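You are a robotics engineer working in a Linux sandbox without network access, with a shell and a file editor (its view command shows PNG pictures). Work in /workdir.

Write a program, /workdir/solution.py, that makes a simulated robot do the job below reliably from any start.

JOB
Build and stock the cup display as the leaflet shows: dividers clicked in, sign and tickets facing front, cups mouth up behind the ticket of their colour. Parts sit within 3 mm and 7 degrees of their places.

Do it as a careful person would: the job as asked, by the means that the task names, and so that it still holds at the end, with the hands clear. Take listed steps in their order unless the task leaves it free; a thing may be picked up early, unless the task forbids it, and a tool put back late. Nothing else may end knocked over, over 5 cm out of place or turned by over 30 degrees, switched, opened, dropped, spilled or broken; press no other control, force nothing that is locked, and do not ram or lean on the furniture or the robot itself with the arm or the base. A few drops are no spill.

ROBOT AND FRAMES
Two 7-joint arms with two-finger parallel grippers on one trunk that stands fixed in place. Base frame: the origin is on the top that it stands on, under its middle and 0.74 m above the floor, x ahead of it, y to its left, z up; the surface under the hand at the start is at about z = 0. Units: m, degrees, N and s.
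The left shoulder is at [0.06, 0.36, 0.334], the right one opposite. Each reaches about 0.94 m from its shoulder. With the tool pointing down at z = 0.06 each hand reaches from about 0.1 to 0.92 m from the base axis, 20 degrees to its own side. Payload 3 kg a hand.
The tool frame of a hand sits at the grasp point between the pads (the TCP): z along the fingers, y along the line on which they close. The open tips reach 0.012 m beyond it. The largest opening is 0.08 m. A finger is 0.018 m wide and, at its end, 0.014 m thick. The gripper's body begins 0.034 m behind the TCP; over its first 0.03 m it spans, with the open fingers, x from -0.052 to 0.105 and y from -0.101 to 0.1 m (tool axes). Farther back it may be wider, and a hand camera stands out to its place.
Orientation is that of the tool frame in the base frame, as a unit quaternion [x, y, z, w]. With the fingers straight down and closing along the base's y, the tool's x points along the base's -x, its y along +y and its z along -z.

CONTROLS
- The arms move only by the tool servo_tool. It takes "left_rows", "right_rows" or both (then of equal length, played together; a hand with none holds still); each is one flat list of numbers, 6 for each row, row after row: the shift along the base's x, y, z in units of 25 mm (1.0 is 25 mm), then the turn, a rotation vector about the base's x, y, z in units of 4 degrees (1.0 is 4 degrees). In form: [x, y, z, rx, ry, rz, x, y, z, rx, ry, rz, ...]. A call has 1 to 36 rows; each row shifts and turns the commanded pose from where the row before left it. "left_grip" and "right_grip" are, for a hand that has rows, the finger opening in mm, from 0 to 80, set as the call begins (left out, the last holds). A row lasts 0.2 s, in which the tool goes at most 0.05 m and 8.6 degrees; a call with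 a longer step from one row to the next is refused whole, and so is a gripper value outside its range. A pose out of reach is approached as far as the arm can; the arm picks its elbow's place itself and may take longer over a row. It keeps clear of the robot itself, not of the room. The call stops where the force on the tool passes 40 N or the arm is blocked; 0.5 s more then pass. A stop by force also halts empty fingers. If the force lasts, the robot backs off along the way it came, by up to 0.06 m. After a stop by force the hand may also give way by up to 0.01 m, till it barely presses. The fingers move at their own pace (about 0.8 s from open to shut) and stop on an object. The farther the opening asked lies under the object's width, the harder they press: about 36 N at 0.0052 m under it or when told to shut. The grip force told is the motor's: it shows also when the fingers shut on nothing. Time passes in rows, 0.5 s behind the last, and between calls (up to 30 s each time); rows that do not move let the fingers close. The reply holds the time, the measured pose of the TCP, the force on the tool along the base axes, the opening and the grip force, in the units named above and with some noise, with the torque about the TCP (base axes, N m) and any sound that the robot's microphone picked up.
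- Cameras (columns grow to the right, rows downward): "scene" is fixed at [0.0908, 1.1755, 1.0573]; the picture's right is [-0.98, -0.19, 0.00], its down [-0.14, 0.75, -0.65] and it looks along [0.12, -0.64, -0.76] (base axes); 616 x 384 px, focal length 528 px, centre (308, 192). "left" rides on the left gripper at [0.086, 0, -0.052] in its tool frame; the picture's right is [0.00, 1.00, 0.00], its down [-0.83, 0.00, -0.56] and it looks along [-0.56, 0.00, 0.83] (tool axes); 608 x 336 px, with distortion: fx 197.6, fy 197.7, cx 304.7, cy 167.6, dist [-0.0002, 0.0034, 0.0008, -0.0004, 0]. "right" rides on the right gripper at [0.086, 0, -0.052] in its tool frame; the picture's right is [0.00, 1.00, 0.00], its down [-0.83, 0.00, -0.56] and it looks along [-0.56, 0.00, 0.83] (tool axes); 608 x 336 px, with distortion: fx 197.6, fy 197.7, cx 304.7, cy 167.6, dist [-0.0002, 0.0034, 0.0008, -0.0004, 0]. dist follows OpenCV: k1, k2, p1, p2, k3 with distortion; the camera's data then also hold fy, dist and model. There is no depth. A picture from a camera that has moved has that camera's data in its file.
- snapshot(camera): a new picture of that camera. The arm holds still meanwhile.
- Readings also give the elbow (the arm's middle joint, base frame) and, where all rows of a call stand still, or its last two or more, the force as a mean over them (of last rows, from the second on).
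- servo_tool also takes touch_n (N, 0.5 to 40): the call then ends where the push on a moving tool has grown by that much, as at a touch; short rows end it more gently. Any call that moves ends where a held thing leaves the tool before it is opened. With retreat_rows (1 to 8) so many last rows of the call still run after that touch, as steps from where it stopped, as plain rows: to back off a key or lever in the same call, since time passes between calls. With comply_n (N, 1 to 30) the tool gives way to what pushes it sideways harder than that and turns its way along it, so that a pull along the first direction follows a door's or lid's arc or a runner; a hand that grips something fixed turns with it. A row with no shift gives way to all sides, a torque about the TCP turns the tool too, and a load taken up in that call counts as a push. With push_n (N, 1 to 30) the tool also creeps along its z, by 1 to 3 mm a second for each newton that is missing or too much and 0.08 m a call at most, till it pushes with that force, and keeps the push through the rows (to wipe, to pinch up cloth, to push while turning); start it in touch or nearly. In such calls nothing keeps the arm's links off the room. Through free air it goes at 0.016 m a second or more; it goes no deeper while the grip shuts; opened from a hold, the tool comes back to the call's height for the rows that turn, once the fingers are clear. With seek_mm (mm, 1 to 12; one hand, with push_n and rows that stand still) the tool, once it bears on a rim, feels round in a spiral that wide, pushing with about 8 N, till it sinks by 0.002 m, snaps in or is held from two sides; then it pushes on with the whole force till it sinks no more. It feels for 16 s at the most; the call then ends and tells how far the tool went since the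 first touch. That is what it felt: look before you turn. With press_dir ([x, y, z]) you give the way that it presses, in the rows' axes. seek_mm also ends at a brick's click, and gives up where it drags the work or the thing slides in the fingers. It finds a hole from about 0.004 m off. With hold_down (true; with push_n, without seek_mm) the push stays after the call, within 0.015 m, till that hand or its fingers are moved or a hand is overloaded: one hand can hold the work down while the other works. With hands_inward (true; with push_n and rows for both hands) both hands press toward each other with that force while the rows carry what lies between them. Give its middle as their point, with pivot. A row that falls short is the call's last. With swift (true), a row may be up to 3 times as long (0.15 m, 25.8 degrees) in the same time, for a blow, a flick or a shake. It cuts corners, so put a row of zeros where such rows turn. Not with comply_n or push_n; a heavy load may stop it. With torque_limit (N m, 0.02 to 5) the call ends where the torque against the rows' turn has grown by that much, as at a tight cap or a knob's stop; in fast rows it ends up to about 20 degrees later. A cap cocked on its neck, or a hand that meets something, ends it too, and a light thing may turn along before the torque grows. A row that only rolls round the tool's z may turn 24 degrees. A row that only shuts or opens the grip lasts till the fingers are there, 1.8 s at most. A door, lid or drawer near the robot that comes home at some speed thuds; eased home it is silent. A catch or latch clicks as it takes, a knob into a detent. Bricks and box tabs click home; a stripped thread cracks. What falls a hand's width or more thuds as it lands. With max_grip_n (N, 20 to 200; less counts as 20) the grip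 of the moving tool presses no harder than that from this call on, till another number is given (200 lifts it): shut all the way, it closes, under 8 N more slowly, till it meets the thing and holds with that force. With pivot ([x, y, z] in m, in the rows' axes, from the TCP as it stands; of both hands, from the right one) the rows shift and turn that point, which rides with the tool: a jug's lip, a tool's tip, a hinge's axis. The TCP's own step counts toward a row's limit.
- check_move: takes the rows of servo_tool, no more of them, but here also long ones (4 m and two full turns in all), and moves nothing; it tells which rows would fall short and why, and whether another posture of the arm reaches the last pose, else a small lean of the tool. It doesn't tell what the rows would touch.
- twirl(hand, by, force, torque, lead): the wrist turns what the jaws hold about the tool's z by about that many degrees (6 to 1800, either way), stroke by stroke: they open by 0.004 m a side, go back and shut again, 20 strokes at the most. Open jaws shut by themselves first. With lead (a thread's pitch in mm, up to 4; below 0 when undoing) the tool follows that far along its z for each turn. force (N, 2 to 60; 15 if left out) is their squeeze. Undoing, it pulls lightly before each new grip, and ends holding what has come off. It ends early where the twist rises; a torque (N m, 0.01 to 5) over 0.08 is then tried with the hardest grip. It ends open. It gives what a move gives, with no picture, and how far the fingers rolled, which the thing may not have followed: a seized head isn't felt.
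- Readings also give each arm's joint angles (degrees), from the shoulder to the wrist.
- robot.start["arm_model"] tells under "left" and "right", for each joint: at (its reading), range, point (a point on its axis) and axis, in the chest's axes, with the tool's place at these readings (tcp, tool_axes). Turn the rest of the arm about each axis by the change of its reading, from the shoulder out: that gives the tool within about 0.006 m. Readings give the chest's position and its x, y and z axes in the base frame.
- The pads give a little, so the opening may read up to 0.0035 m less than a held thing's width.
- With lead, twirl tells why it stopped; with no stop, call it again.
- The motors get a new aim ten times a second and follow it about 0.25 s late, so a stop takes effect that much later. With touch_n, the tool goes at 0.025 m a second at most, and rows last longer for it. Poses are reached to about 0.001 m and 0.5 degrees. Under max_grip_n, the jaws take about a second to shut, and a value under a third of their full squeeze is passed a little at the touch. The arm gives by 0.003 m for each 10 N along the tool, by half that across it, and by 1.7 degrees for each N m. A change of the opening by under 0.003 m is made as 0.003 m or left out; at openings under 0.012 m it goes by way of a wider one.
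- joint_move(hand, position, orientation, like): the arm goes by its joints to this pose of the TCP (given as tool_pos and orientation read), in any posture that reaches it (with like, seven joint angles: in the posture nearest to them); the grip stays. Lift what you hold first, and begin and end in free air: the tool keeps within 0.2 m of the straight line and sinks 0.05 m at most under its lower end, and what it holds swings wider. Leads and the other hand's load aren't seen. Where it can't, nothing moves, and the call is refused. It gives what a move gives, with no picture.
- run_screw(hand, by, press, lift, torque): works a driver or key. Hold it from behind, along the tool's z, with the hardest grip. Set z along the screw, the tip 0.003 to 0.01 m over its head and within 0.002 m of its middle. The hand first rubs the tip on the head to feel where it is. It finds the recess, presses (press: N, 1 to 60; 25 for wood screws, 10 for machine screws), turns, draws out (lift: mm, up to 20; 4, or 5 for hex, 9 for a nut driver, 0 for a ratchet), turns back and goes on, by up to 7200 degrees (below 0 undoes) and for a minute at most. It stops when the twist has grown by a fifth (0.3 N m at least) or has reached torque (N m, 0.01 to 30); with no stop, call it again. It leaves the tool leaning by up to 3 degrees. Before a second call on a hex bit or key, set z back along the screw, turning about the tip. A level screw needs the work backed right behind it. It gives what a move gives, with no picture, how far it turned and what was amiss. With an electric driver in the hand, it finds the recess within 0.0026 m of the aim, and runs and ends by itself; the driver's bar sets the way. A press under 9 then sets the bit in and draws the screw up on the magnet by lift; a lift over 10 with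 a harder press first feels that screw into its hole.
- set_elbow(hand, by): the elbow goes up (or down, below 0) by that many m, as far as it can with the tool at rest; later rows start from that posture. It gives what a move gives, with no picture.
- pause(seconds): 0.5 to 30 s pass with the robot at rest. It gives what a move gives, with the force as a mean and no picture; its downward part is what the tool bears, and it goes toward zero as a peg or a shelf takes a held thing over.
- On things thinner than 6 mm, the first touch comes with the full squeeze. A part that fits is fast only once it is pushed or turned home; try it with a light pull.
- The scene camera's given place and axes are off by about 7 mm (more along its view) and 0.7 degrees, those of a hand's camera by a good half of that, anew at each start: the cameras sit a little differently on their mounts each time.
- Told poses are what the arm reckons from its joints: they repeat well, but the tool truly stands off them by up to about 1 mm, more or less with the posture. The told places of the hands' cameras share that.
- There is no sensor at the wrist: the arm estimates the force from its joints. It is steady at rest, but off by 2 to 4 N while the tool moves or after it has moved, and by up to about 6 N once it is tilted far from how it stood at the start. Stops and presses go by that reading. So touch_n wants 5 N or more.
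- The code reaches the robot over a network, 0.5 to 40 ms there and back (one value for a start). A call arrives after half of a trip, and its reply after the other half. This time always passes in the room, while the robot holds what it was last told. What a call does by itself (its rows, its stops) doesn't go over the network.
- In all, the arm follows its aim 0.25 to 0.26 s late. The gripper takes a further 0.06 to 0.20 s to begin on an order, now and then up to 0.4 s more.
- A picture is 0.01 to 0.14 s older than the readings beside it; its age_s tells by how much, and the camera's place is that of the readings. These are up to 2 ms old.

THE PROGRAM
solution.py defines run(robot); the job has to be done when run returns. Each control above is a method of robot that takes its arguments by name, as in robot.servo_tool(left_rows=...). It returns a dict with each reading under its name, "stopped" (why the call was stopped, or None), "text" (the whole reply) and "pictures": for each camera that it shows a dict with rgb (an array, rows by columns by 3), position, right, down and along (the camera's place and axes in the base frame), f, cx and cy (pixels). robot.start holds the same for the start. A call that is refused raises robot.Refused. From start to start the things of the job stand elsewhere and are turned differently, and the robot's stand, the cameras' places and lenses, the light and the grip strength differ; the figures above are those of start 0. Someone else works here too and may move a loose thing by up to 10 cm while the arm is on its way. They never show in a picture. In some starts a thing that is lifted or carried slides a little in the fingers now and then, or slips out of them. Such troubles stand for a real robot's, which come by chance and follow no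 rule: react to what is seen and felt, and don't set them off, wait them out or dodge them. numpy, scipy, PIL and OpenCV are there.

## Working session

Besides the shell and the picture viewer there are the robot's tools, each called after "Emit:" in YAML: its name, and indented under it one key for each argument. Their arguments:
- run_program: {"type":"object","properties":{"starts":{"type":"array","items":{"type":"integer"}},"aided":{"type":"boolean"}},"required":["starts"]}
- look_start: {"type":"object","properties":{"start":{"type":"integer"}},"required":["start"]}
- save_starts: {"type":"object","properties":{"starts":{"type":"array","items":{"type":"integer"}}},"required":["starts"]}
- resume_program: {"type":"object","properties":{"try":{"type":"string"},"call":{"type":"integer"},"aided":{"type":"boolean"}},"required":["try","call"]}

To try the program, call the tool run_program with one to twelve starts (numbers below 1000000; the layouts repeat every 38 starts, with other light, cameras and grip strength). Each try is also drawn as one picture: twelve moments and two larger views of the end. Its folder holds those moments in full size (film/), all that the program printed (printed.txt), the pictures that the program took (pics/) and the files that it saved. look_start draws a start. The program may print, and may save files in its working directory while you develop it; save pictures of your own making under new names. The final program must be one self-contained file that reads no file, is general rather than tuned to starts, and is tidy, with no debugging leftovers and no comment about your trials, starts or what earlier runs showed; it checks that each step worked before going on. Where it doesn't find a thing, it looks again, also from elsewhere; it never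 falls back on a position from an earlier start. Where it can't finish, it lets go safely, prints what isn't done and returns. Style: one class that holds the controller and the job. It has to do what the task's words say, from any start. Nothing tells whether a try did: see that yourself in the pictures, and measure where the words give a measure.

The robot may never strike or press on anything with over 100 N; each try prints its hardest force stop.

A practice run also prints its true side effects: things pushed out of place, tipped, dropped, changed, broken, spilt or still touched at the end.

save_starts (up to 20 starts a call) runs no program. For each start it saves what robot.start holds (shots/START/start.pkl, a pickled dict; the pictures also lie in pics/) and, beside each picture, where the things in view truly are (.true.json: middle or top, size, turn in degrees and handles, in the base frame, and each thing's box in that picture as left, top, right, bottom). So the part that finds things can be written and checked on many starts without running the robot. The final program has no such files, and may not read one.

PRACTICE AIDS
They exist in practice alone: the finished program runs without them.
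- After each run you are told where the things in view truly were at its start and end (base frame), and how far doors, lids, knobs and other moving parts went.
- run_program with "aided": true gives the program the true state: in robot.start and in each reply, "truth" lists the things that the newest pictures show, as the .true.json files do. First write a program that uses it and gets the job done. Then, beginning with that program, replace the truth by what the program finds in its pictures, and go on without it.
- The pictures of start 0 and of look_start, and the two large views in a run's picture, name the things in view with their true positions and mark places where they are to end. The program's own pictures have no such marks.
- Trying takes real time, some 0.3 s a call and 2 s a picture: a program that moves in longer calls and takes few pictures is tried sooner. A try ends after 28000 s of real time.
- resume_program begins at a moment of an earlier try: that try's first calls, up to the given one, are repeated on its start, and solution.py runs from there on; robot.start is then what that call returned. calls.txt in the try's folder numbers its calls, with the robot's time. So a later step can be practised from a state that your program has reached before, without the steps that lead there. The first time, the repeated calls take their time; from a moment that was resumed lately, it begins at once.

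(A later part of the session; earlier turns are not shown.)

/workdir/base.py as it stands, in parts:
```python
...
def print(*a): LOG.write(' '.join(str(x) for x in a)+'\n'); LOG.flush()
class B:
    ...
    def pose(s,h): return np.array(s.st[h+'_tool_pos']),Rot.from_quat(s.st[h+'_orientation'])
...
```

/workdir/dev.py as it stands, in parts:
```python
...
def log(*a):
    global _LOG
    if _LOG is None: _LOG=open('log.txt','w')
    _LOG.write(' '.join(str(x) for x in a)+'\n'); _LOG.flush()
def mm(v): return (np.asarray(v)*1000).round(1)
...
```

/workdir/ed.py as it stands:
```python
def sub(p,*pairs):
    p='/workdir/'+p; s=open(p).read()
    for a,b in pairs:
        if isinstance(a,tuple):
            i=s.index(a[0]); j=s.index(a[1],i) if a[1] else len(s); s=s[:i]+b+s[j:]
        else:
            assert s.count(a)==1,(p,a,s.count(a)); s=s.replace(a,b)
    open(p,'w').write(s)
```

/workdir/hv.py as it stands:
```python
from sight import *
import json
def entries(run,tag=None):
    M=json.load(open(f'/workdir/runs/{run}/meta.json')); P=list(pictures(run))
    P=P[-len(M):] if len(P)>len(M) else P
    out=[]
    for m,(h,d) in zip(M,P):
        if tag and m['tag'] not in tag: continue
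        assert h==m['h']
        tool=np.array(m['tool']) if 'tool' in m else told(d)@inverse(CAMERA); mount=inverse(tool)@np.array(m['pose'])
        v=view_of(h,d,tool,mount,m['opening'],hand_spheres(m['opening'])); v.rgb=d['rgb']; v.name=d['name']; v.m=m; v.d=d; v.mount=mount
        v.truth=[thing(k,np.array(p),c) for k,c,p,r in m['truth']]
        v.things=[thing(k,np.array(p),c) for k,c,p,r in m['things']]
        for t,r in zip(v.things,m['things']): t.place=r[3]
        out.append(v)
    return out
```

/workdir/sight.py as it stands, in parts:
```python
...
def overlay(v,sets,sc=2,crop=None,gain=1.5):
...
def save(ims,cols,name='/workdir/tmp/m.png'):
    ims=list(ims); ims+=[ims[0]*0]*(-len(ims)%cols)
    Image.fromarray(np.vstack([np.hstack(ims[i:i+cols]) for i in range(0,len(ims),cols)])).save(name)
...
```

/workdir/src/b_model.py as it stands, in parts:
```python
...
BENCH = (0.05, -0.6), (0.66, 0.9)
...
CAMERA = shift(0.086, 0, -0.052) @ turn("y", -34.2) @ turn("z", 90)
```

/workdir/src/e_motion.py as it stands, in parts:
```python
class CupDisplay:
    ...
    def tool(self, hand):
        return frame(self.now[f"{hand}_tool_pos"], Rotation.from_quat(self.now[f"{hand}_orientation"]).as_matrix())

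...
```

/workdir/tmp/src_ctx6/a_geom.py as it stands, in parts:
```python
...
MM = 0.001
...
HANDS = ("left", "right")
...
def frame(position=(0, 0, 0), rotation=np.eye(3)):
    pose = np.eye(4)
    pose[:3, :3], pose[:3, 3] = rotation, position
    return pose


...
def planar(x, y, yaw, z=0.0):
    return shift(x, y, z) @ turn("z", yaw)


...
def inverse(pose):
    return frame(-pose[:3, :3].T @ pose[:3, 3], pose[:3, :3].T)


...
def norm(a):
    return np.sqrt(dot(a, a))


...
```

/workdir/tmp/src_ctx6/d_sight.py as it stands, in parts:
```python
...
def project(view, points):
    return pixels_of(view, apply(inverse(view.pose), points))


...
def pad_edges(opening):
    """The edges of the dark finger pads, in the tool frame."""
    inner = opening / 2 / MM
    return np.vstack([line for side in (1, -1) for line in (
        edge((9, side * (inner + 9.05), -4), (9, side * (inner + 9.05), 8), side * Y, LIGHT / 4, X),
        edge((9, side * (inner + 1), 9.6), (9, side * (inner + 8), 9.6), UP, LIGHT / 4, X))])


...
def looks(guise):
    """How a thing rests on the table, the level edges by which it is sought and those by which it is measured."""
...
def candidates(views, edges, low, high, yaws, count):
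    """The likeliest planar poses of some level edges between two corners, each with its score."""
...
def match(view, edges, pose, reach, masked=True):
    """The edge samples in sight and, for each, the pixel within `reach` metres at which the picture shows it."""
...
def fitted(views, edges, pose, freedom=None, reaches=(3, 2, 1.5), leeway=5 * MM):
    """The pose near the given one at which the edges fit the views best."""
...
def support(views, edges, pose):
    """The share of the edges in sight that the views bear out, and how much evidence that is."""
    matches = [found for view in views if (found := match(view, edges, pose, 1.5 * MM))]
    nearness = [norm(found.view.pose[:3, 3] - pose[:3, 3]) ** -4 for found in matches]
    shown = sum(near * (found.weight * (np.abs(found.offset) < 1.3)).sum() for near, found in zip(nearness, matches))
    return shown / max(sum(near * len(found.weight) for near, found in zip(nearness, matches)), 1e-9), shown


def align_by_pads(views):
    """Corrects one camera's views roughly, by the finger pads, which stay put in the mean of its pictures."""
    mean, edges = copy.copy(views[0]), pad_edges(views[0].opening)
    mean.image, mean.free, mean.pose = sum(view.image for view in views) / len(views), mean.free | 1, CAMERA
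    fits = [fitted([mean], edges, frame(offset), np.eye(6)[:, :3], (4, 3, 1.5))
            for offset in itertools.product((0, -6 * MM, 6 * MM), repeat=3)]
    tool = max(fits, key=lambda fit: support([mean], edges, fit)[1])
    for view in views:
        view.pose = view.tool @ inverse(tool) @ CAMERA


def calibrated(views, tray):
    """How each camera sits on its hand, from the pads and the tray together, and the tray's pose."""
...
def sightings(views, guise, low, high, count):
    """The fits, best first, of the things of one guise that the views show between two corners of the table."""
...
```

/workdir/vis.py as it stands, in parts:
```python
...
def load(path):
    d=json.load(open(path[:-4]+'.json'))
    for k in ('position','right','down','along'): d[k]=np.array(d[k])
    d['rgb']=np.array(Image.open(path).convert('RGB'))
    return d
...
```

```bash
cd /workdir
python3 - <<'E'
import re,glob,collections
R=collections.defaultdict(list)
for f in sorted(glob.glob('/workdir/runs/035_*/log.txt')):
    L=open(f).read().split('\n'); cur=None
    for l in L:
        m=re.match(r'\[.*DROP (\w+) (\w+)',l)
        if m: cur=m.groups()
        if l.startswith('   from'): 
            t=l.split('->')[1].strip(); t=re.sub(r'\.0|\s','',t)
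            t=re.sub(r'\(\[-?[\d.]+,-?[\d.]+,([\d.]+)\],\(-?[\d.]+,([\d.]+)\)\)',r'z\1/t\2',t)
            R[cur[1],cur[0]].append(t.strip('[]') or '-')
        if l.startswith('   fail'): R['fail',''].append(f[17:-8]+l[7:50])
for k in sorted(R): print(k,R[k])
E
for s in 1 6 12 19 25 32; do echo "== $s"; sed '/DROP/,$d' runs/035_start$s/log.txt | grep -v "^  seen\|placed\|press" | awk '/^\[/{buf=$0; p=0} /->/{p=1} /^ /{buf=buf"\n"$0; if(/RECOVER|missing/)p=1} /^\[/&&prev!=""&&pp{print prev} {prev=buf; pp=p} END{if(pp)print prev}' | cut -c1-165; done
```

```text
('cup', 'above') ['z36/t0', 'z50/t0', 'z36/t0', 'z36/t0', 'z43/t40', 'z36/t0']
('cup', 'carry') ['z30/t0', 'z30/t0', 'z67/t52', 'z30/t0', 'z30/t0']
('cup', 'lift') ['z30/t0', 'z30/t0', 'z30/t0,z30/t0', 'z30/t0', 'z30/t0', 'z30/t0', 'z30/t0', 'z30/t0', 'z30/t0', 'z30/t0', 'z30/t0', 'z30/t0']
('fail', '') ['_start1 the right hand missed a ticket', '_start25 the left hand missed a ticket', '_start32 the right hand missed a stop', '_start33 the left hand missed a stop', '_start33 the left hand missed a ticket', '_start6 the left hand missed a stop', '_start6 the left hand missed a ticket', '_start6 the left hand missed a cup']
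('sign', 'above') ['z87/t6', 'z87/t3']
('sign', 'carry') ['z39/t67', 'z14/t98', 'z13/t97']
('sign', 'lift') ['z80/t4']
('stop', 'above') ['z43/t180', 'z43/t180,z26/t90', 'z3/t90,z7/t92', 'z9/t90', 'z18/t86', 'z9/t90']
('stop', 'carry') ['z25/t180', 'z3/t90']
('stop', 'lift') ['z30/t0', 'z30/t0', 'z30/t0', 'z30/t0', 'z30/t0', 'z30/t0', 'z30/t0']
('ticket', 'above') ['z31/t20', 'z23/t0']
('ticket', 'carry') ['z31/t18', 'z12/t53', 'z3/t90', 'z3/t90', 'z24/t0']
('ticket', 'lift') ['z23/t0', 'z23/t0', 'z23/t0', 'z23/t0', 'z23/t0', 'z23/t0', 'z23/t0']
== 1
[266s 334r] divider  [266.4 600.2] l w46 lean96 at[45,-9,-1] op60 -> w4 lean36 at[-25,0,21] op20 to [302.2 510. ] side0 c2.9
  meet [0.2,-0.3,-0.5] y52 t71
    feel True left 8.5 [(0.1, 4)]
== 6
[147s 185r] divider  [225.8 271.1] r w4 lean12 at[25,0,14] op20 to [ 302.1 -104.8] side1 c1.5
    feel True [5.  0.4 1.1] [(0.2, 6)]
    feel False [-2.9 -0.1  4.6] []
    along False [ 1.2 -0.   4.4]
    feel True [1.1 0.1 5.7] [(1.0, 2)]
  RECOVER 186s RuntimeError: the divider jams in its slot  [('r', array([ 328.2, -104.7,   49.2]), np.float64(3.6))]
    feel True left 4.3 [(0.0, 3)]
    missing []
[332s 388r] divider  [307.2 151.9] r w46 lean96 at[-45,-9,-1] op60 -> w4 lean0 at[25,0,14] op20 to [302.   35.2] side1 c0.8
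  meet [-0.7,-0.6,0.4] y-14 t51
    feel False [5.  0.4 2.9] []
    feel False [-1.9 -0.1  5.4] []
    along False [ 1.6 -0.2  4.6]
    feel True [ 1.4 -0.2 13.6] [(0.1, 3)]
    feel True left 5.5 [(0.1, 4)]
== 12
[208s 249r] divider  [213.1 375. ] r w46 lean96 at[-45,-9,-1] op60 -> w4 lean0 at[25,0,14] op20 to [302.6  64.4] side1 c0.9
  meet ?
  RECOVER 245s RuntimeError: the left hand missed the divider in the other hand  [('r', array([335.8, -12.2, 356.6]), np.float64(45.1))]
    feel True left 4.2 [(0.2, 4)]
    missing []
[282s 325r] divider  [213.2 376.3] r w46 lean96 at[-45,-9,-1] op60 -> w4 lean0 at[25,0,14] op20 to [302.6  64.4] side1 c1.0
  meet ?
  RECOVER 322s RuntimeError: the left hand missed the divider in the other hand  [('r', array([335.9, -12.5, 357. ]), np.float64(45.1))]
    feel True left 3.0 [(0.2, 4)]
    missing []
[357s 405r] divider  [213.5 376.3] r w46 lean96 at[-45,-9,-1] op60 -> w4 lean0 at[25,0,14] op20 to [302.6  64.4] side1 c1.0
  RECOVER 380s RuntimeError: the right arm was stopped on its way stopped (right hand): the held thing left the tool; the commanded pose is now the measured [('r', a
    missing []
[398s 442r] divider  [275.8 376.7] r w46 lean96 at[-45,-8,0] op60 -> w4 lean0 at[25,0,14] op20 to [302.6  64.4] side1 c1.5
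  meet ?
    feel True [ 4.9 -0.5  0.6] [(0.2, 7)]
    feel False [-3.1  0.3  4.6] []
    along False [0.3 0.7 4.9]
    feel True [-0.1 -0.2 10.8] [(0.2, 7)]
    feel True left 5.2 [(0.1, 7)]
[482s 522r] divider  [292.7 295.3] r w46 lean96 at[45,-9,-1] op60 -> w4 lean0 at[-25,0,14] op20 to [302.8 134.4] side-1 c1.1
  meet [-0.2,-0.0,0.0] y-25 t51
    feel False [4.2 0.4 2.8] [(1.0, 9), (1.5, 10)]
    feel False [-3.4 -0.6  4.7] []
    along False [-1.6 -1.   4.7]
    along False [-1.3 -0.8  4.1]
    feel True [-0.9  0.8  7.3] [(1.0, 4)]
  File "solution.py", line 1792, in carry_out
    log(f"[{s.now['time_s']:.0f}s {_time.time()-T0:.0f}r]",desc(p)); return _co(s,p)
                                                                            ~~~^^^^^
  File "solution.py", line 1586, in carry_out
    self.put(leave)
    ~~~~~~~~^^^^^^^
  File "solution.py", line 1563, in put
    self.insert(hand, leave.end, leave.side)
    ~~~~~~~~~~~^^^^^^^^^^^^^^^^^^^^^^^^^^^^^
  File "solution.py", line 1783, in insert
    try: return _insert(s,hand,end,side)
                ~~~~~~~^^^^^^^^^^^^^^^^^
  File "solution.py", line 1534, in insert
    raise RuntimeError(f"the {kind} jams in its slot")
== 19
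[274s 343r] divider  [219.9 325.8] r w46 lean96 at[45,-9,-1] op60 -> w4 lean0 at[-25,0,14] op20 to [301.5 235.1] side-1 c0.9
  RECOVER 296s RuntimeError: the right hand missed a divider  [('r', array([263.6, 323. ,  83.9]), np.float64(59.3))]
    truth divider None [241. 406.   4.] (71.0, 96) off 83.6 now 0.8
    missing []
[315s 378r] divider  [240.3 405.6] r w46 lean96 at[45,-9,-1] op60 -> w4 lean0 at[-15,0,14] op20 to [301.5 235.1] side-1 c1.1
  meet [0.6,-0.9,-0.5] y-25 t51
    feel False [ 4.4 -0.1  2.7] [(2.3, 6)]
    feel False [-4.   0.2  4.7] []
    along False [-1.4 -0.1  4.6]
    feel True [-1.5 -0.4 10.5] [(0.5, 8)]
    feel True left 5.3 [(0.3, 6)]
== 25
[144s 199r] divider  [218.6 616.3] l w4 lean24 at[25,0,14] op20 to [301.6 395.5] side1 c3.0
    feel True [5.  0.1 1.4] [(0.3, 8)]
    feel False [-3.4  0.9  4.1] []
    along False [0.6 0.4 4.8]
    feel True [ 0.7 -0.1  9. ] [(0.4, 4)]
  RECOVER 190s RuntimeError: the divider jams in its slot  [('l', array([327.2, 395.7,  45.3]), np.float64(3.7))]
    feel True left 4.5 [(0.0, 6)]
    missing []
[343s 441r] divider  [184.3 807.2] l w46 lean96 at[45,-9,-1] op60 -> w4 lean36 at[-25,0,21] op20 to [451.5 431. ] side0 c2.3
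  meet ?
    feel False left 2.6 []
== 32
[272s 347r] divider  [294.5 515.8] l w46 lean96 at[45,-9,-1] op60 -> w4 lean0 at[-25,0,14] op20 to [301.9 334.9] side-1 c1.2
  meet [-0.3,-0.6,0.3] y13 t50
    feel False [4.7 0.5 2.6] []
    feel False [-2.3  0.2  5.2] []
    along False [-0.2  0.1  5. ]
    feel True [-0.8  0.2 12.1] [(0.1, 3)]
    feel True left 6.0 [(0.1, 3)]
```

```bash
cd /workdir && cat > t1.py <<'E'
from hv import *
ims=[]
for run in ('035_start12','035_start19'):
    V=entries(run,['meet','look_again'])
    M=[i for i,v in enumerate(V) if v.m['tag']=='meet']
    for i in M[:1]+M[3:4]:
        v=V[i-1]; t=min((t for t in v.things if t.kind=='divider'),key=lambda t:norm(t.pose[:2,3]-v.tool[:2,3]))
        ims.append(overlay(v,[(looks('lying divider').edges,t.pose)],2,(260,160)))
        v=V[i]; ims.append(overlay(v,[(looks('lying divider').edges,np.array(v.m['held']))],2,(260,160)))
save(ims,2)
E
python3 t1.py
```

```text
(no output)
```

View /workdir/tmp/m.png

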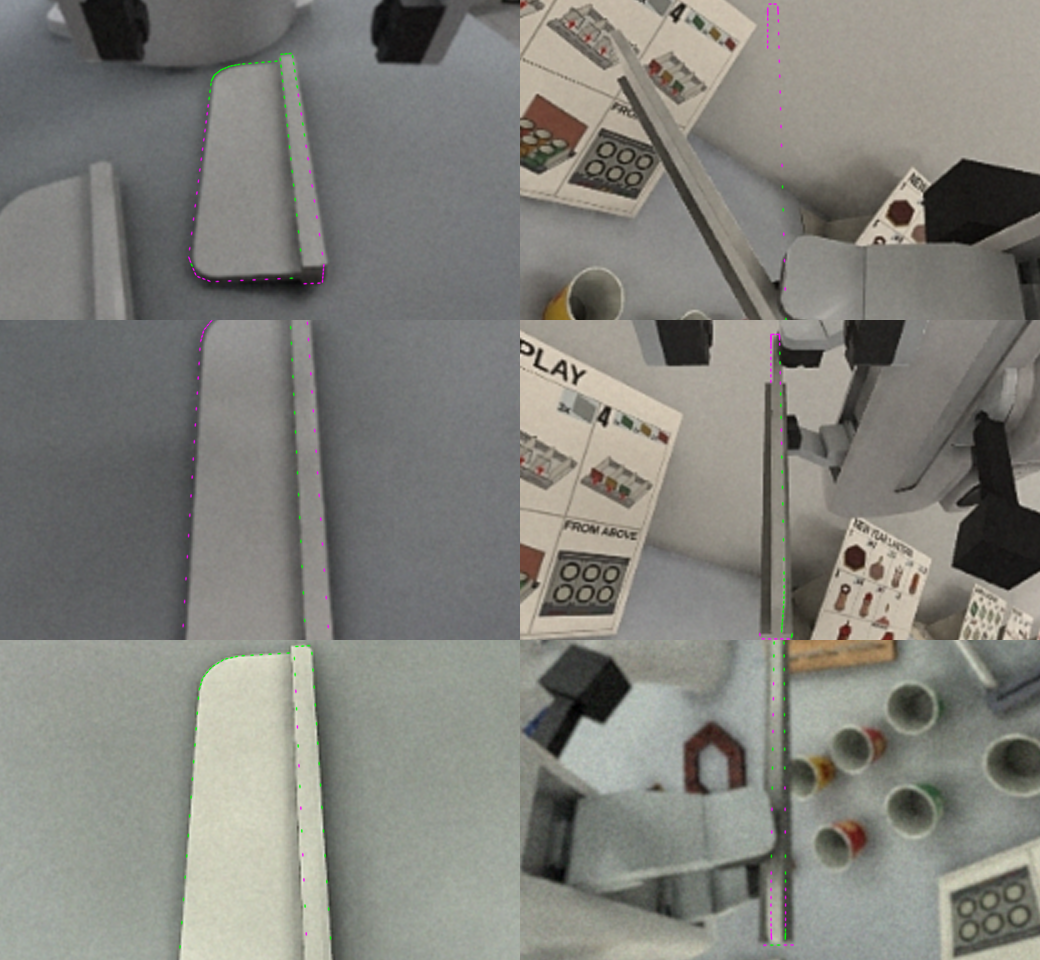

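```bash
cd /workdir && cat > dd.py <<'E'
from hv import *
import glob
def drops(runs=None):
    out=[]
    for f in sorted(glob.glob('/workdir/runs/03[5-9]_*/log.txt')):
        run=f.split('/')[-2]
        if 'DROP' not in open(f).read() or (runs and run not in runs): continue
        V=entries(run,['drop']); G={}
        for v in V:
            if 'drop' in v.m: G.setdefault(v.m['drop'][3],[]).append(v)
        prev=[]
        for n,vs in G.items():
            kind,col,at,_=vs[0].m['drop']; at=np.array(at)
            name={'stop':'front stop','ticket':f'{col} price ticket','cup':f'small {col} cup','sign':'header sign','divider':'lane divider'}[kind]
            c=[t for t in vs[0].m['raw'] if t['name']==name and all(norm(np.array(t['centre'])-o.pose[:3,3])>.004 for o in vs[0].things if o.kind==kind) and all(norm(np.array(t['centre'])-p)>.004 for p in prev)]
            if not c: continue
            t=min(c,key=lambda t:norm(np.array(t['centre'])[:2]-at[:2,3])); prev.append(np.array(t['centre']))
            out.append(SimpleNamespace(run=run,kind=kind,colour=col,at=at,views=vs,t=t,c=np.array(t['centre'])))
    return out
def crop(v,c,half=40,sc=2):
    p=project(v,c[None])[0]; p=np.clip(p,half,np.array([608,336])-half).astype(int)
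    im=v.rgb[p[1]-half:p[1]+half,p[0]-half:p[0]+half].astype(float); im=np.clip(im*120/np.median(v.rgb),0,255).astype(np.uint8)
    return cv2.resize(im,None,fx=sc,fy=sc,interpolation=cv2.INTER_CUBIC)[::-1,::-1]
if __name__=='__main__':
    D=[d for d in drops() if d.kind=='stop' and d.t['tilt']>5]
    for d in D: print(d.run,d.t['centre'],d.t['yaw'],d.t['tilt'])
    save([crop(d.views[i],d.c) for i in (0,1,2) for d in D[:8]],len(D[:8]))
E
python3 dd.py
```

```text
035_start1 [0.226, 0.298, 0.043] 91.0 180
035_start1 [0.225, 0.302, 0.043] 84.0 180
035_start1 [0.169, 0.31, 0.003] 90.0 90
035_start25 [0.261, 0.431, 0.009] 94.0 90
035_start25 [0.256, 0.432, 0.018] -16.0 86
035_start32 [0.264, 0.302, 0.009] -5.0 90
035_start33 [0.223, 0.273, 0.025] 93.0 180
035_start6 [0.137, -0.11, 0.003] 159.0 90
```

View /workdir/tmp/m.png

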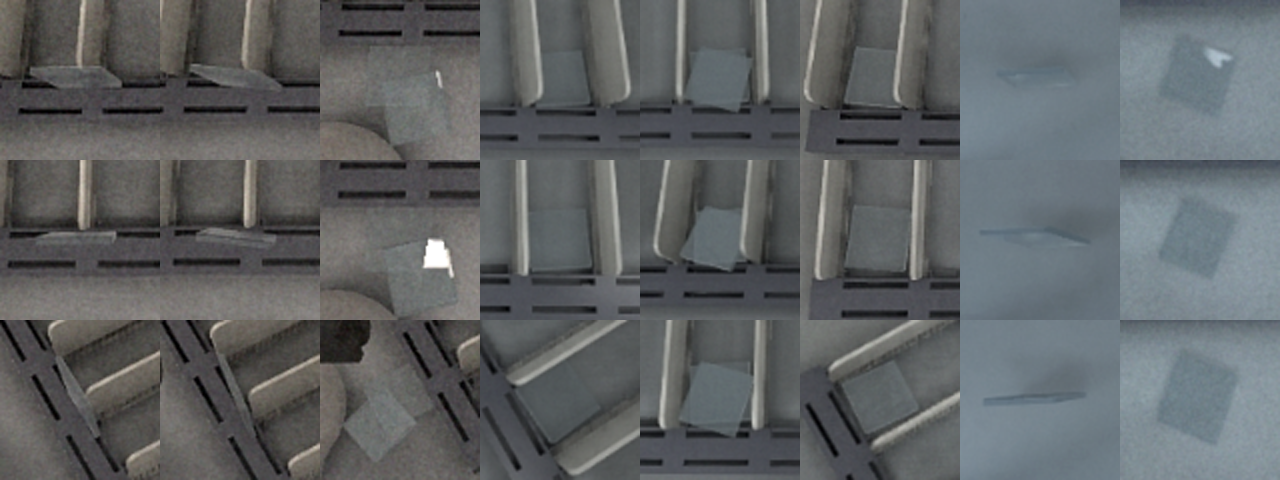

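```bash
cd /workdir && head -3 runs/035_start27/log.txt | cut -c1-200; python3 - <<'E'
import json,numpy as np
M=json.load(open('/workdir/runs/035_start27/meta.json'))
for k,c,p,pl in M[-1]['things']: p=np.array(p); print(k,c,(p[:3,3]*1000).round(),end='; ')
E
echo; for s in 1 25 32 33 6; do grep -B4 "   fail" runs/035_start$s/log.txt | grep -v "^   from\|^--" | cut -c1-125 | sed "s/^/$s /"; done
```

```text
SURVEY tray [302.2 -70.1] -0.00 missing ['divider', 'sign'] maxerr 0.7 unmatched 0 fixtures 49 lying 0 141s 204r
  RECOVER 141s RuntimeError: no way to bring a divider to its place  [('r', array([ 474.3, -109.4,  291.2]), np.float64(80.1))]
    truth sign None [396. 222.  80.] (-90.0, 2) off 1000 now 1000
tray None [302. -70.   0.]; rack None [ 227. -349.    0.]; ticket yellow [ 189. -410.   23.]; ticket red [ 204. -344.   23.]; ticket green [ 218. -277.   23.]; stop None [ 251. -354.   30.]; stop None [ 236. -420.   30.]; stop None [ 265. -287.   30.]; cup red [ 350. -340.   30.]; cup green [ 442. -339.   30.]; cup yellow [ 353. -475.   30.]; cup red [ 514. -437.   30.]; cup green [ 350. -251.   30.]; cup yellow [ 442. -251.   30.]; 
1 [630s] DROP carry ticket red [156.4  25.4] r w52 lean20 at[0,0,17] op64 to [204.2 399.9] side-1 c2.4
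1   seen ticket [1.4,1.3,0.0] y0 t0 share 0.52
1   ! r [157.6  24.6  54.7] e [0. 0. 0.] [0. 0. 0.] F [0 1 3] w 63.0 stopped in row 9 (right hand): the force on the tool chang
1    fail the right hand missed a ticket
25 [732s] DROP carry ticket yellow [144.8  95.9] l w52 lean15 at[0,0,17] op64 to [203.5 430.2] side-1 c4.9
25   seen ticket [-0.1,1.7,0.0] y0 t0 share 0.55
25   ! l [144.4  95.1  54.2] e [0. 0. 0.] [0. 0. 0.] F [0 0 1] w 63.8 stopped in row 9 (left hand): the force on the tool change
25    fail the left hand missed a ticket
32 [449s] DROP lift stop  [157.8   1. ] r w52 lean25 at[0,0,24] op64 to [225.9 159.9] side1 c2.4
32   seen stop [0.2,0.8,0.0] y-0 t0 share 0.77
32   ! r [157.8   1.4  69.5] e [0. 0. 0.] [0. 0. 0.] F [-1  0  1] w 64.0 stopped in row 9 (right hand): the force on the tool ch
32    fail the right hand missed a stop
33 [425s] DROP lift stop  [ 238.4 -306.2] l w52 lean10 at[0,4,24] op64 to [226.4 -39.9] side1 c2.5
33   seen stop [-0.2,1.3,-0.0] y-0 t0 share 0.61
33   ! l [ 234.5 -307.6   67.8] e [0. 0. 0.] [0. 0. 0.] F [1 2 0] w 63.4 stopped in row 10 (left hand): the force on the tool ch
33    fail the left hand missed a stop
33 [550s] DROP lift ticket red [ 175. -251.] l w52 lean20 at[0,0,17] op64 to [204.3 100.1] side1 c2.3
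33   seen ticket [-1.2,1.2,0.0] y-0 t0 share 0.47
33   ! l [ 176.1 -250.2   53.9] e [0. 0. 0.] [0. 0. 0.] F [2 1 1] w 64.0 stopped in row 10 (left hand): the force on the tool ch
33    fail the left hand missed a ticket
6 [522s] DROP carry stop  [ 249.5 -400.9] l w52 lean10 at[0,4,24] op64 to [ 226.1 -139.8] side1 c2.8
6   seen stop [0.4,-0.4,0.0] y0 t0 share 0.60
6   ! l [ 246.  -401.2   68.4] e [0. 0. 0.] [0. 0. 0.] F [-1  1  1] w 64.4 stopped in row 10 (left hand): the force on the tool
6    fail the left hand missed a stop
6 [651s] DROP above ticket red [ 205.4 -330.9] l w52 lean10 at[0,-4,17] op64 to [204.1   0.2] side1 c3.4
6   seen ticket [0.6,-0.0,0.0] y-0 t0 share 0.62
6   ! l [ 209.3 -330.9   53.3] e [0. 0. 0.] [0. 0. 0.] F [0 0 2] w 64.1 stopped in row 10 (left hand): the force on the tool ch
6    fail the left hand missed a ticket
6   seen cup [0.4,0.8,0.0] y0 t0 share 0.93
6 [782s] DROP above cup yellow [ 461.6 -240. ] l w3 lean8 at[-7,26,29] op15 to [267.1 -69.8] side0 c0.8
6   seen cup [0.4,0.2,0.0] y0 t0 share 0.93
6    fail the left hand missed a cup
```

View /workdir/runs/035_start27/film/11_383s.png

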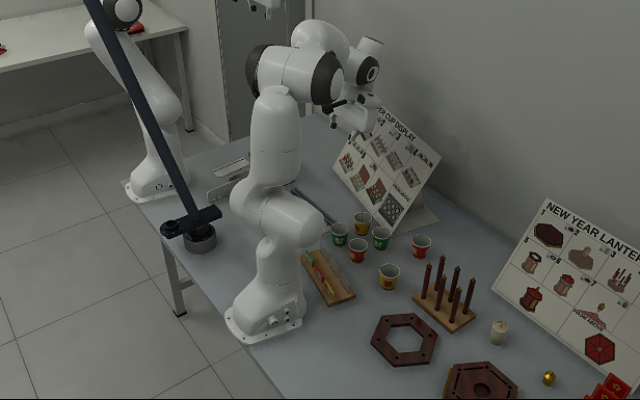

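```bash
cd /workdir && cat > t2.py <<'E'
from hv import *
import time
V=entries('035_start27',['survey'])
print(len(V),[(v.hand[0],mm(v.pose[:2,3]).astype(int).tolist()) for v in V])
for v in V: v.pose=v.tool@[w for w in V if w.hand==v.hand][-1].mount
for g in ('divider','lying divider','sign'):
    m=looks(g)
    print(g,[(round(s,2),mm(p[:2,3]).astype(int).tolist()) for s,p in candidates(V,m.sought,*BENCH,m.yaws,5)])
    print([(round(f.merit,2),mm(f.pose[:2,3]).astype(int).tolist()) for f in sightings(V,g,*BENCH,6)])
W=sorted(V,key=lambda v:norm(v.pose[:2,3]-(.25,.2)))[:4]
save([overlay(v,[(looks('divider').edges,t.pose) for t in v.truth if t.kind=='divider'],1) for v in W],2)
E
python3 t2.py
```

```text
32 [('l', [410, 99]), ('l', [410, 299]), ('l', [410, 499]), ('l', [410, 699]), ('l', [221, 700]), ('l', [221, 500]), ('l', [220, 300]), ('l', [221, 99]), ('r', [220, -99]), ('r', [220, -299]), ('r', [221, -500]), ('r', [410, -500]), ('r', [411, -300]), ('r', [410, -99]), ('r', [304, -174]), ('r', [303, 30]), ('l', [303, -174]), ('l', [304, 30]), ('l', [425, 59]), ('l', [425, 259]), ('l', [425, 459]), ('l', [425, 659]), ('l', [235, 659]), ('l', [235, 459]), ('l', [234, 259]), ('l', [235, 60]), ('r', [233, -138]), ('r', [233, -339]), ('r', [232, -538]), ('r', [422, -538]), ('r', [422, -338]), ('r', [423, -138])]
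divider [(np.float64(0.53), [196, -378]), (np.float64(0.45), [192, -400]), (np.float64(0.39), [272, 120]), (np.float64(0.38), [50, -452]), (np.float64(0.35), [298, 118])]
[]
lying divider [(np.float64(0.47), [286, 302]), (np.float64(0.47), [232, -382]), (np.float64(0.46), [236, -364]), (np.float64(0.39), [246, -320]), (np.float64(0.38), [264, -122])]
[]
sign [(np.float64(0.48), [400, 218]), (np.float64(0.45), [400, 238]), (np.float64(0.43), [400, 194]), (np.float64(0.4), [400, 174]), (np.float64(0.36), [520, 888])]
[]
```

View /workdir/tmp/m.png

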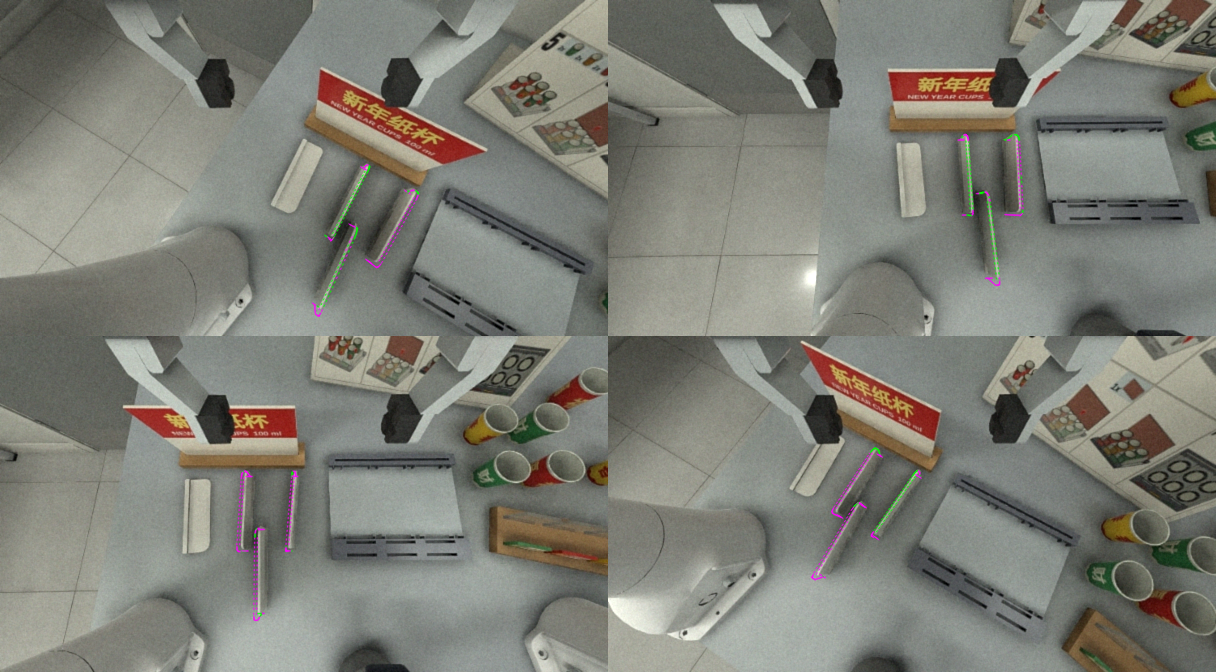

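```bash
cd /workdir && cat > t3.py <<'E'
from hv import *
V=entries('035_start27',['survey'])
def dev(M): d=inverse(CAMERA)@M; return mm(d[:3,3]).tolist(),Rotation.from_matrix(d[:3,:3]).as_rotvec(degrees=True).round(2).tolist()
last={h:[w for w in V if w.hand==h][-1].mount for h in HANDS}
for h in HANDS: print(h,dev(last[h]))
tray=planar(.3022,-.0701,0); W=V[:18]
for v in W: v.pose=v.tool@last[v.hand]
print([(v.hand[0],round(support([v],looks('tray').edges,tray)[0],2)) for v in W if norm(v.pose[:2,3]-tray[:2,3])<.3])
for h in HANDS:
    U=[v for v in W if v.hand==h]; align_by_pads(U); print('pads',h,dev(inverse(U[0].tool)@U[0].pose))
ims=[]
for h in HANDS:
    U=[v for v in W if v.hand==h]; m=copy.copy(U[0]); m.rgb=np.mean([u.rgb for u in U],0); m.image=sum(u.image for u in U)/len(U); m.free=m.free|1
    ims.append(overlay(m,[(pad_edges(m.opening),m.tool)],3,(260,80),2))
    m.pose=m.tool@last[h]; ims.append(overlay(m,[(pad_edges(m.opening),m.tool)],3,(260,80),2))
for i in (16,17):
    v=W[i]; v.pose=v.tool@last[v.hand]; ims.append(cv2.resize(overlay(v,[(looks('tray').edges,tray)],3,(260,200)),(780,600))[180:420] if 0 else overlay(v,[(looks('tray').edges,tray)],3,(260,180)))
H=[np.vstack(ims[0:2]+ims[4:5]),np.vstack(ims[2:4]+ims[5:6])]
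save(H,2)
E
python3 t3.py
```

```text
left ([-2.7, 1.9, 4.6], [0.07, 0.58, 0.17])
right ([0.1, 0.2, 7.9], [0.4, 0.04, 0.2])
[('l', np.float64(0.02)), ('l', np.float64(0.26)), ('r', np.float64(0.9)), ('r', np.float64(0.92)), ('r', np.float64(0.95)), ('r', np.float64(0.93)), ('r', np.float64(0.95)), ('r', np.float64(0.94)), ('l', np.float64(0.3)), ('l', np.float64(0.67))]
pads left ([-3.7, 2.7, 8.5], [0.0, -0.0, 0.0])
pads right ([-0.1, -0.4, 8.2], [-0.0, -0.0, -0.0])
```

View /workdir/tmp/m.png

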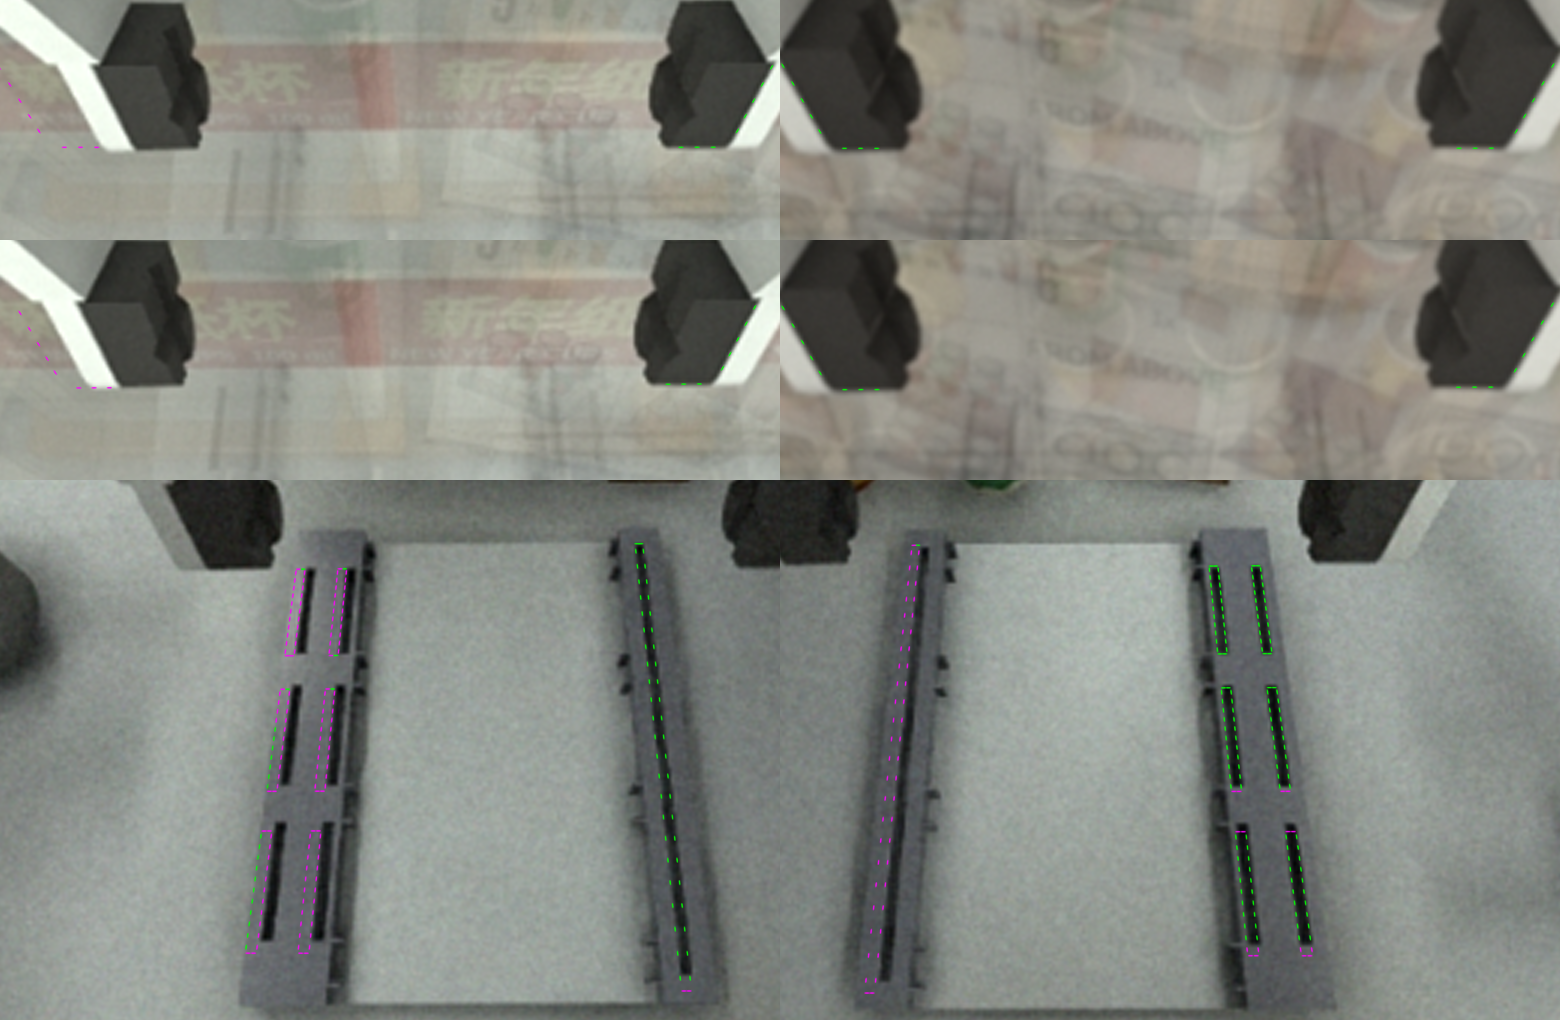

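```bash
cd /workdir && python3 - <<'E'
from ed import sub
sub('src/d_sight.py',
 ('''    fits = [fitted([mean], edges, frame(offset), np.eye(6)[:, :3], (4, 3, 1.5))
            for offset in itertools.product((0, -6 * MM, 6 * MM), repeat=3)]
''','''    fits = [fitted([mean], edges, frame(CAMERA[:3, :3] @ offset * MM), np.eye(6)[:, :3], (4, 3, 1.5))
            for offset in itertools.product((0, -5, 5, -10, 10), (0, -5, 5, -10, 10), (0, -7, 7, -14, 14, -21, 21))]
'''))
E
./build.sh dev.py; cat > t4.py <<'E'
from hv import *
import glob,time,sys
def dev(M): d=inverse(CAMERA)@M; return mm(d[:3,3]).tolist()
for f in sorted(glob.glob('/workdir/runs/03[45]_*/meta.json'))[int(sys.argv[1])::2]:
    run=f.split('/')[-2]; V=entries(run,['survey'])[:18]; t0=time.time(); o=[]
    tray=next(t for v in entries(run)[-1:] for t in v.things if t.kind=='tray').pose
    for h in HANDS:
        U=[v for v in V if v.hand==h]; align_by_pads(U); o.append(dev(inverse(U[0].tool)@U[0].pose))
    M,p=calibrated(V,tray)
    print(run,o,[dev(M[h]) for h in HANDS],[round(float(support([v for v in V if v.hand==h],looks('tray').edges,p)[0]),2) for h in HANDS],round(time.time()-t0),flush=True)
E
(python3 t4.py 0 > tmp/p1.txt & python3 t4.py 1 > tmp/p2.txt; wait); cat tmp/p1.txt tmp/p2.txt | sed 's/, /,/g'
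```

```text
034_start0 [[-9.8,4.8,21.0],[-10.6,5.5,18.4]] [[-8.6,4.1,18.6],[-11.5,6.0,19.4]] [0.29,0.23] 2
034_start11 [[8.3,6.2,21.8],[-6.5,5.2,22.9]] [[9.4,6.4,21.6],[-6.4,5.2,23.0]] [0.25,0.15] 1
034_start14 [[-9.7,8.1,20.3],[8.3,4.0,22.6]] [[-9.2,8.0,20.1],[9.5,5.3,25.5]] [0.26,0.2] 2
034_start3 [[-7.7,5.3,22.6],[-12.1,5.0,19.2]] [[-7.2,5.8,20.9],[-12.8,5.5,19.1]] [0.3,0.38] 1
034_start6 [[-10.2,2.1,22.0],[9.7,2.6,22.8]] [[-10.3,2.7,22.8],[9.6,2.8,21.7]] [0.26,0.23] 1
035_start1 [[-7.5,4.2,23.1],[-0.2,-2.2,6.9]] [[-6.7,4.3,22.0],[-0.0,-2.1,6.7]] [0.34,0.94] 2
035_start19 [[12.4,6.3,19.5],[9.4,3.2,23.9]] [[12.8,6.4,19.7],[9.8,3.3,23.0]] [0.22,0.36] 2
035_start27 [[-10.8,6.8,21.8],[-0.1,-0.4,8.3]] [[-10.5,7.2,21.3],[0.1,0.2,7.9]] [0.29,0.94] 2
035_start33 [[5.8,0.3,20.1],[-10.7,4.9,23.6]] [[5.3,0.3,18.5],[-11.2,5.5,24.8]] [0.3,0.22] 1Traceback (most recent call last):
  File "/workdir/t4.py", line 6, in <module>
    tray=next(t for v in entries(run)[-1:] for t in v.things if t.kind=='tray').pose
                         ~~~~~~~^^^^^
  File "/workdir/hv.py", line 9, in entries
    assert h==m['h']
           ^^^^^^^^^
AssertionError
```

```bash
cd /workdir && python3 - <<'E'
from ed import sub
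sub('src/d_sight.py',
 ('itertools.product((0, -5, 5, -10, 10), (0, -5, 5, -10, 10), (0, -7, 7, -14, 14, -21, 21))','itertools.product((0, -5, 5), (0, -5, 5), (0, -7, 7, -14, 14))'),
 ('support([mean], edges, fit)[1])','support([mean], edges, fit)[0])'))
E
./build.sh dev.py; sed -i "s/tray=next(t for v in entries(run)\[-1:\] for t in v.things if t.kind=='tray').pose/tray=np.array(json.load(open(f))[-1]['things'][0][2])/" t4.py; sed -i "s/    P=P\[-len(M):\] if len(P)>len(M) else P/    P=P[-len(M):] if len(P)>len(M) and all(m['h']==h for m,(h,_) in zip(M,P[-len(M):])) else P/" hv.py; grep -n "def pictures" -A12 data.py; (python3 t4.py 0 > tmp/p1.txt & python3 t4.py 1 > tmp/p2.txt; wait); cat tmp/p1.txt tmp/p2.txt | sed 's/, /,/g'
```

```text
4:def pictures(run):
5-    out=[]
6-    for f in sorted(glob.glob(f'/workdir/runs/{run}/pics/*.png')):
7-        n=os.path.basename(f)
8-        if n.startswith('000') or 'scene' in n: continue
9-        d=json.load(open(f[:-4]+'.json')); d['rgb']=np.array(Image.open(f).convert('RGB')); d['name']=n
10-        out.append((n[4:-4],d))
11-    return out
12-def survey(run):
13-    return json.load(open(f'/workdir/runs/{run}/survey.json'))
14-RUNS=[os.path.basename(os.path.dirname(f)) for f in sorted(glob.glob('/workdir/runs/*/survey.json'))]
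034_start0 [[3.8,-3.6,-4.6],[0.0,-0.9,-2.7]] [[3.7,-3.0,-5.0],[0.5,-1.2,-2.5]] [0.94,0.97] 0
034_start11 [[-0.9,1.0,5.4],[2.5,0.2,7.4]] [[-1.0,0.8,5.5],[2.3,-0.0,7.4]] [0.96,0.97] 0
034_start14 [[3.6,1.0,-4.7],[-1.8,-2.2,4.8]] [[3.7,0.4,-4.5],[-1.5,-2.4,4.8]] [0.94,0.94] 0
034_start3 [[1.9,-0.2,5.9],[0.2,-3.1,-5.4]] [[2.1,-0.2,5.8],[-0.0,-3.8,-5.3]] [0.97,0.97] 0
034_start6 [[1.1,-5.8,0.9],[-0.6,-4.5,4.2]] [[3.2,-7.4,-2.2],[-1.3,-4.5,4.1]] [0.95,0.94] 0
035_start1 [[1.5,-1.3,7.7],[-0.2,-2.2,6.9]] [[1.6,-1.0,7.5],[-0.0,-2.1,6.7]] [0.96,0.94] 0
035_start19 [[-1.4,-2.2,-8.9],[0.7,-2.5,8.4]] [[-0.8,-2.6,-8.8],[0.1,-2.5,8.4]] [0.91,0.98] 0
035_start27 [[2.6,-0.9,-3.7],[-0.1,-0.4,8.3]] [[2.5,-0.7,-3.8],[0.0,0.2,7.9]] [0.96,0.94] 0
035_start33 [[-2.9,-5.5,4.8],[-0.5,-1.3,4.4]] [[-3.5,-5.6,4.9],[-0.5,-1.6,4.6]] [0.95,0.95] 0
034_start1 [[1.5,-1.3,7.7],[-0.2,-2.2,6.9]] [[1.5,-1.1,7.5],[-0.1,-2.1,6.7]] [0.96,0.94] 0
034_start12 [[2.5,-2.7,2.0],[3.8,-0.8,-2.7]] [[2.3,-2.7,1.9],[3.2,-1.0,-2.3]] [0.95,0.89] 0
034_start19 [[-1.4,-2.2,-8.9],[0.7,-2.5,8.4]] [[-0.7,-2.6,-8.8],[0.2,-2.5,8.4]] [0.91,0.98] 0
034_start4 [[-2.0,-0.6,2.1],[1.4,1.5,1.1]] [[-2.4,-0.9,2.2],[1.3,1.1,1.2]] [0.96,0.96] 0
034_start8 [[4.9,0.8,-0.7],[-2.6,-4.7,-3.9]] [[4.8,0.2,-0.5],[-2.5,-4.8,-3.8]] [0.95,0.65] 0
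035_start12 [[2.5,-2.7,2.0],[3.8,-0.8,-2.7]] [[2.3,-2.8,2.0],[3.1,-1.2,-2.3]] [0.69,0.93] 0
035_start25 [[0.8,-1.0,-5.0],[-1.6,-0.8,-1.5]] [[-0.3,-1.3,-4.9],[-1.5,-0.9,-1.4]] [0.96,0.85] 0
035_start32 [[-5.7,-0.7,2.7],[-0.4,-2.3,0.1]] [[-6.0,-0.6,2.6],[-0.7,-2.4,0.1]] [0.96,0.96] 0
035_start6 [[1.1,-5.8,0.9],[-0.6,-4.5,4.2]] [[3.3,-7.4,-2.2],[-1.3,-4.4,4.1]] [0.95,0.93] 0
```

```bash
cd /workdir && (timeout 570 python3 plantest.py 8 10 cup -v > tmp/p1.txt & timeout 570 python3 plantest.py 15 25 34 cup > tmp/p2.txt; wait); cat tmp/p1.txt tmp/p2.txt | cut -c1-150; grep -i "cup" runs/028_start0/printed.txt | head; grep -n "crush\|CRUSH" -i runs/028_start0/log.txt | head -3; grep -v "^ *$" runs/028_start0/log.txt | cut -c1-140 | head -24
```

```text
cup yellow [306.  17.] r w3 lean17 at[-7,26,29] op15 to [267. 430.] side0 c1.5 1
cup green [350. 248.] r w3 lean8 at[-7,26,29] op15 to [267. 360.] side0 c0.9 2
cup red [346. 159.] l w3 lean8 at[19,-19,29] op15 to [337. 500.] side0 c1.3 3
cup yellow [456. 317.] l w3 lean8 at[19,-19,29] op15 to [337. 430.] side0 c1.4 3
cup green [486. 188.] r w3 lean8 at[-7,26,29] op15 to [337. 360.] side0 c1.0 4
8 y0.43 d: s: t: c:1.5,0.9,1.3,1.4,1.0,FAIL s: t 5
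cup yellow [348.  59.] r w3 lean17 at[-7,26,29] op15 to [267. 430.] side0 c1.6 1
cup green [350. 248.] r w3 lean8 at[-7,26,29] op15 to [267. 360.] side0 c0.9 2
cup red [353. 160.] l w3 lean8 at[19,-19,29] op15 to [337. 500.] side0 c1.4 3
cup yellow [509. 355.] l w3 lean8 at[-7,-26,29] op15 to [337. 430.] side0 c1.4 3
cup green [475. 256.] r w3 lean8 at[-7,-26,29] op15 to [337. 360.] side0 c0.9 4
10 y0.43 d: s: t: c:1.6,0.9,1.4,1.4,0.9,FAIL s: t 5
15 y0.43 d: s: t: c:1.6,0.9,1.3,1.4,1.0,FAIL s: t 5
25 y0.43 d: s: t: c:1.5,0.9,1.4,1.4,1.0,FAIL s: t 5
34 y0.43 d: s: t: c:1.5,0.9,1.9,1.5,0.9,FAIL s: t 5
tray 0.33 things 19
dividers 3
   start [0.445, 0.187, 0.03] [0.058, 0.058, 0.06] -99.0 0
0 w 72.0 gf 0.0 F [-0.9, -1.7, 1.3] []
61 w 61.1 gf 0.0 F [-0.9, -1.8, 1.5] []
    [0.445, 0.187, 0.03] [0.058, 0.058, 0.06] -99.0 0
57.5 w 58.5 gf 0.1 F [-1.1, -1.6, 1.4] []
    [0.445, 0.187, 0.03] [0.058, 0.058, 0.06] -99.0 0
lifted w 58.5 gf 0.0 F [-1.1, 0.5, -0.7] []
   lifted [0.445, 0.187, 0.03] [0.058, 0.058, 0.06] -99.0 0
   down [0.445, 0.187, 0.03] [0.058, 0.058, 0.06] -98.0 0
  ! l [445.1 186.8  60.3] e [0. 0. 0.] [0. 0. 0.] F [-1 -2  2] w 52.3 stopped in row 1 (left hand): the held thing left the tool; the comman
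54 w 52.8 gf 2.3 F [-0.5, -1.6, 1.8] []
    [0.445, 0.187, 0.03] [0.058, 0.058, 0.06] -97.0 0
lifted w 52.8 gf 1.4 F [-1.2, -2.5, 1.9] []
   lifted [0.444, 0.187, 0.07] [0.058, 0.058, 0.06] -97.0 0
   down [0.445, 0.187, 0.03] [0.058, 0.058, 0.06] -97.0 0
  ! l [445.1 187.   60. ] e [0. 0. 0.] [0. 0. 0.] F [-1  1  3] w 49.7 stopped in row 1 (left hand): the held thing left the tool; the comman
50.5 w 49.7 gf 3.0 F [-1.4, 0.6, 3.0] []
    [0.445, 0.187, 0.03] [0.058, 0.058, 0.06] -97.0 0
   lifted [0.445, 0.187, 0.13] [0.058, 0.058, 0.06] -97.0 0
   shaken [0.444, 0.186, 0.13] [0.058, 0.058, 0.06] -97.0 0
   down [0.445, 0.187, 0.03] [0.058, 0.058, 0.06] -97.0 0
open w 69.7 gf 0.0 F [-1.6, -0.8, 1.6] []
```

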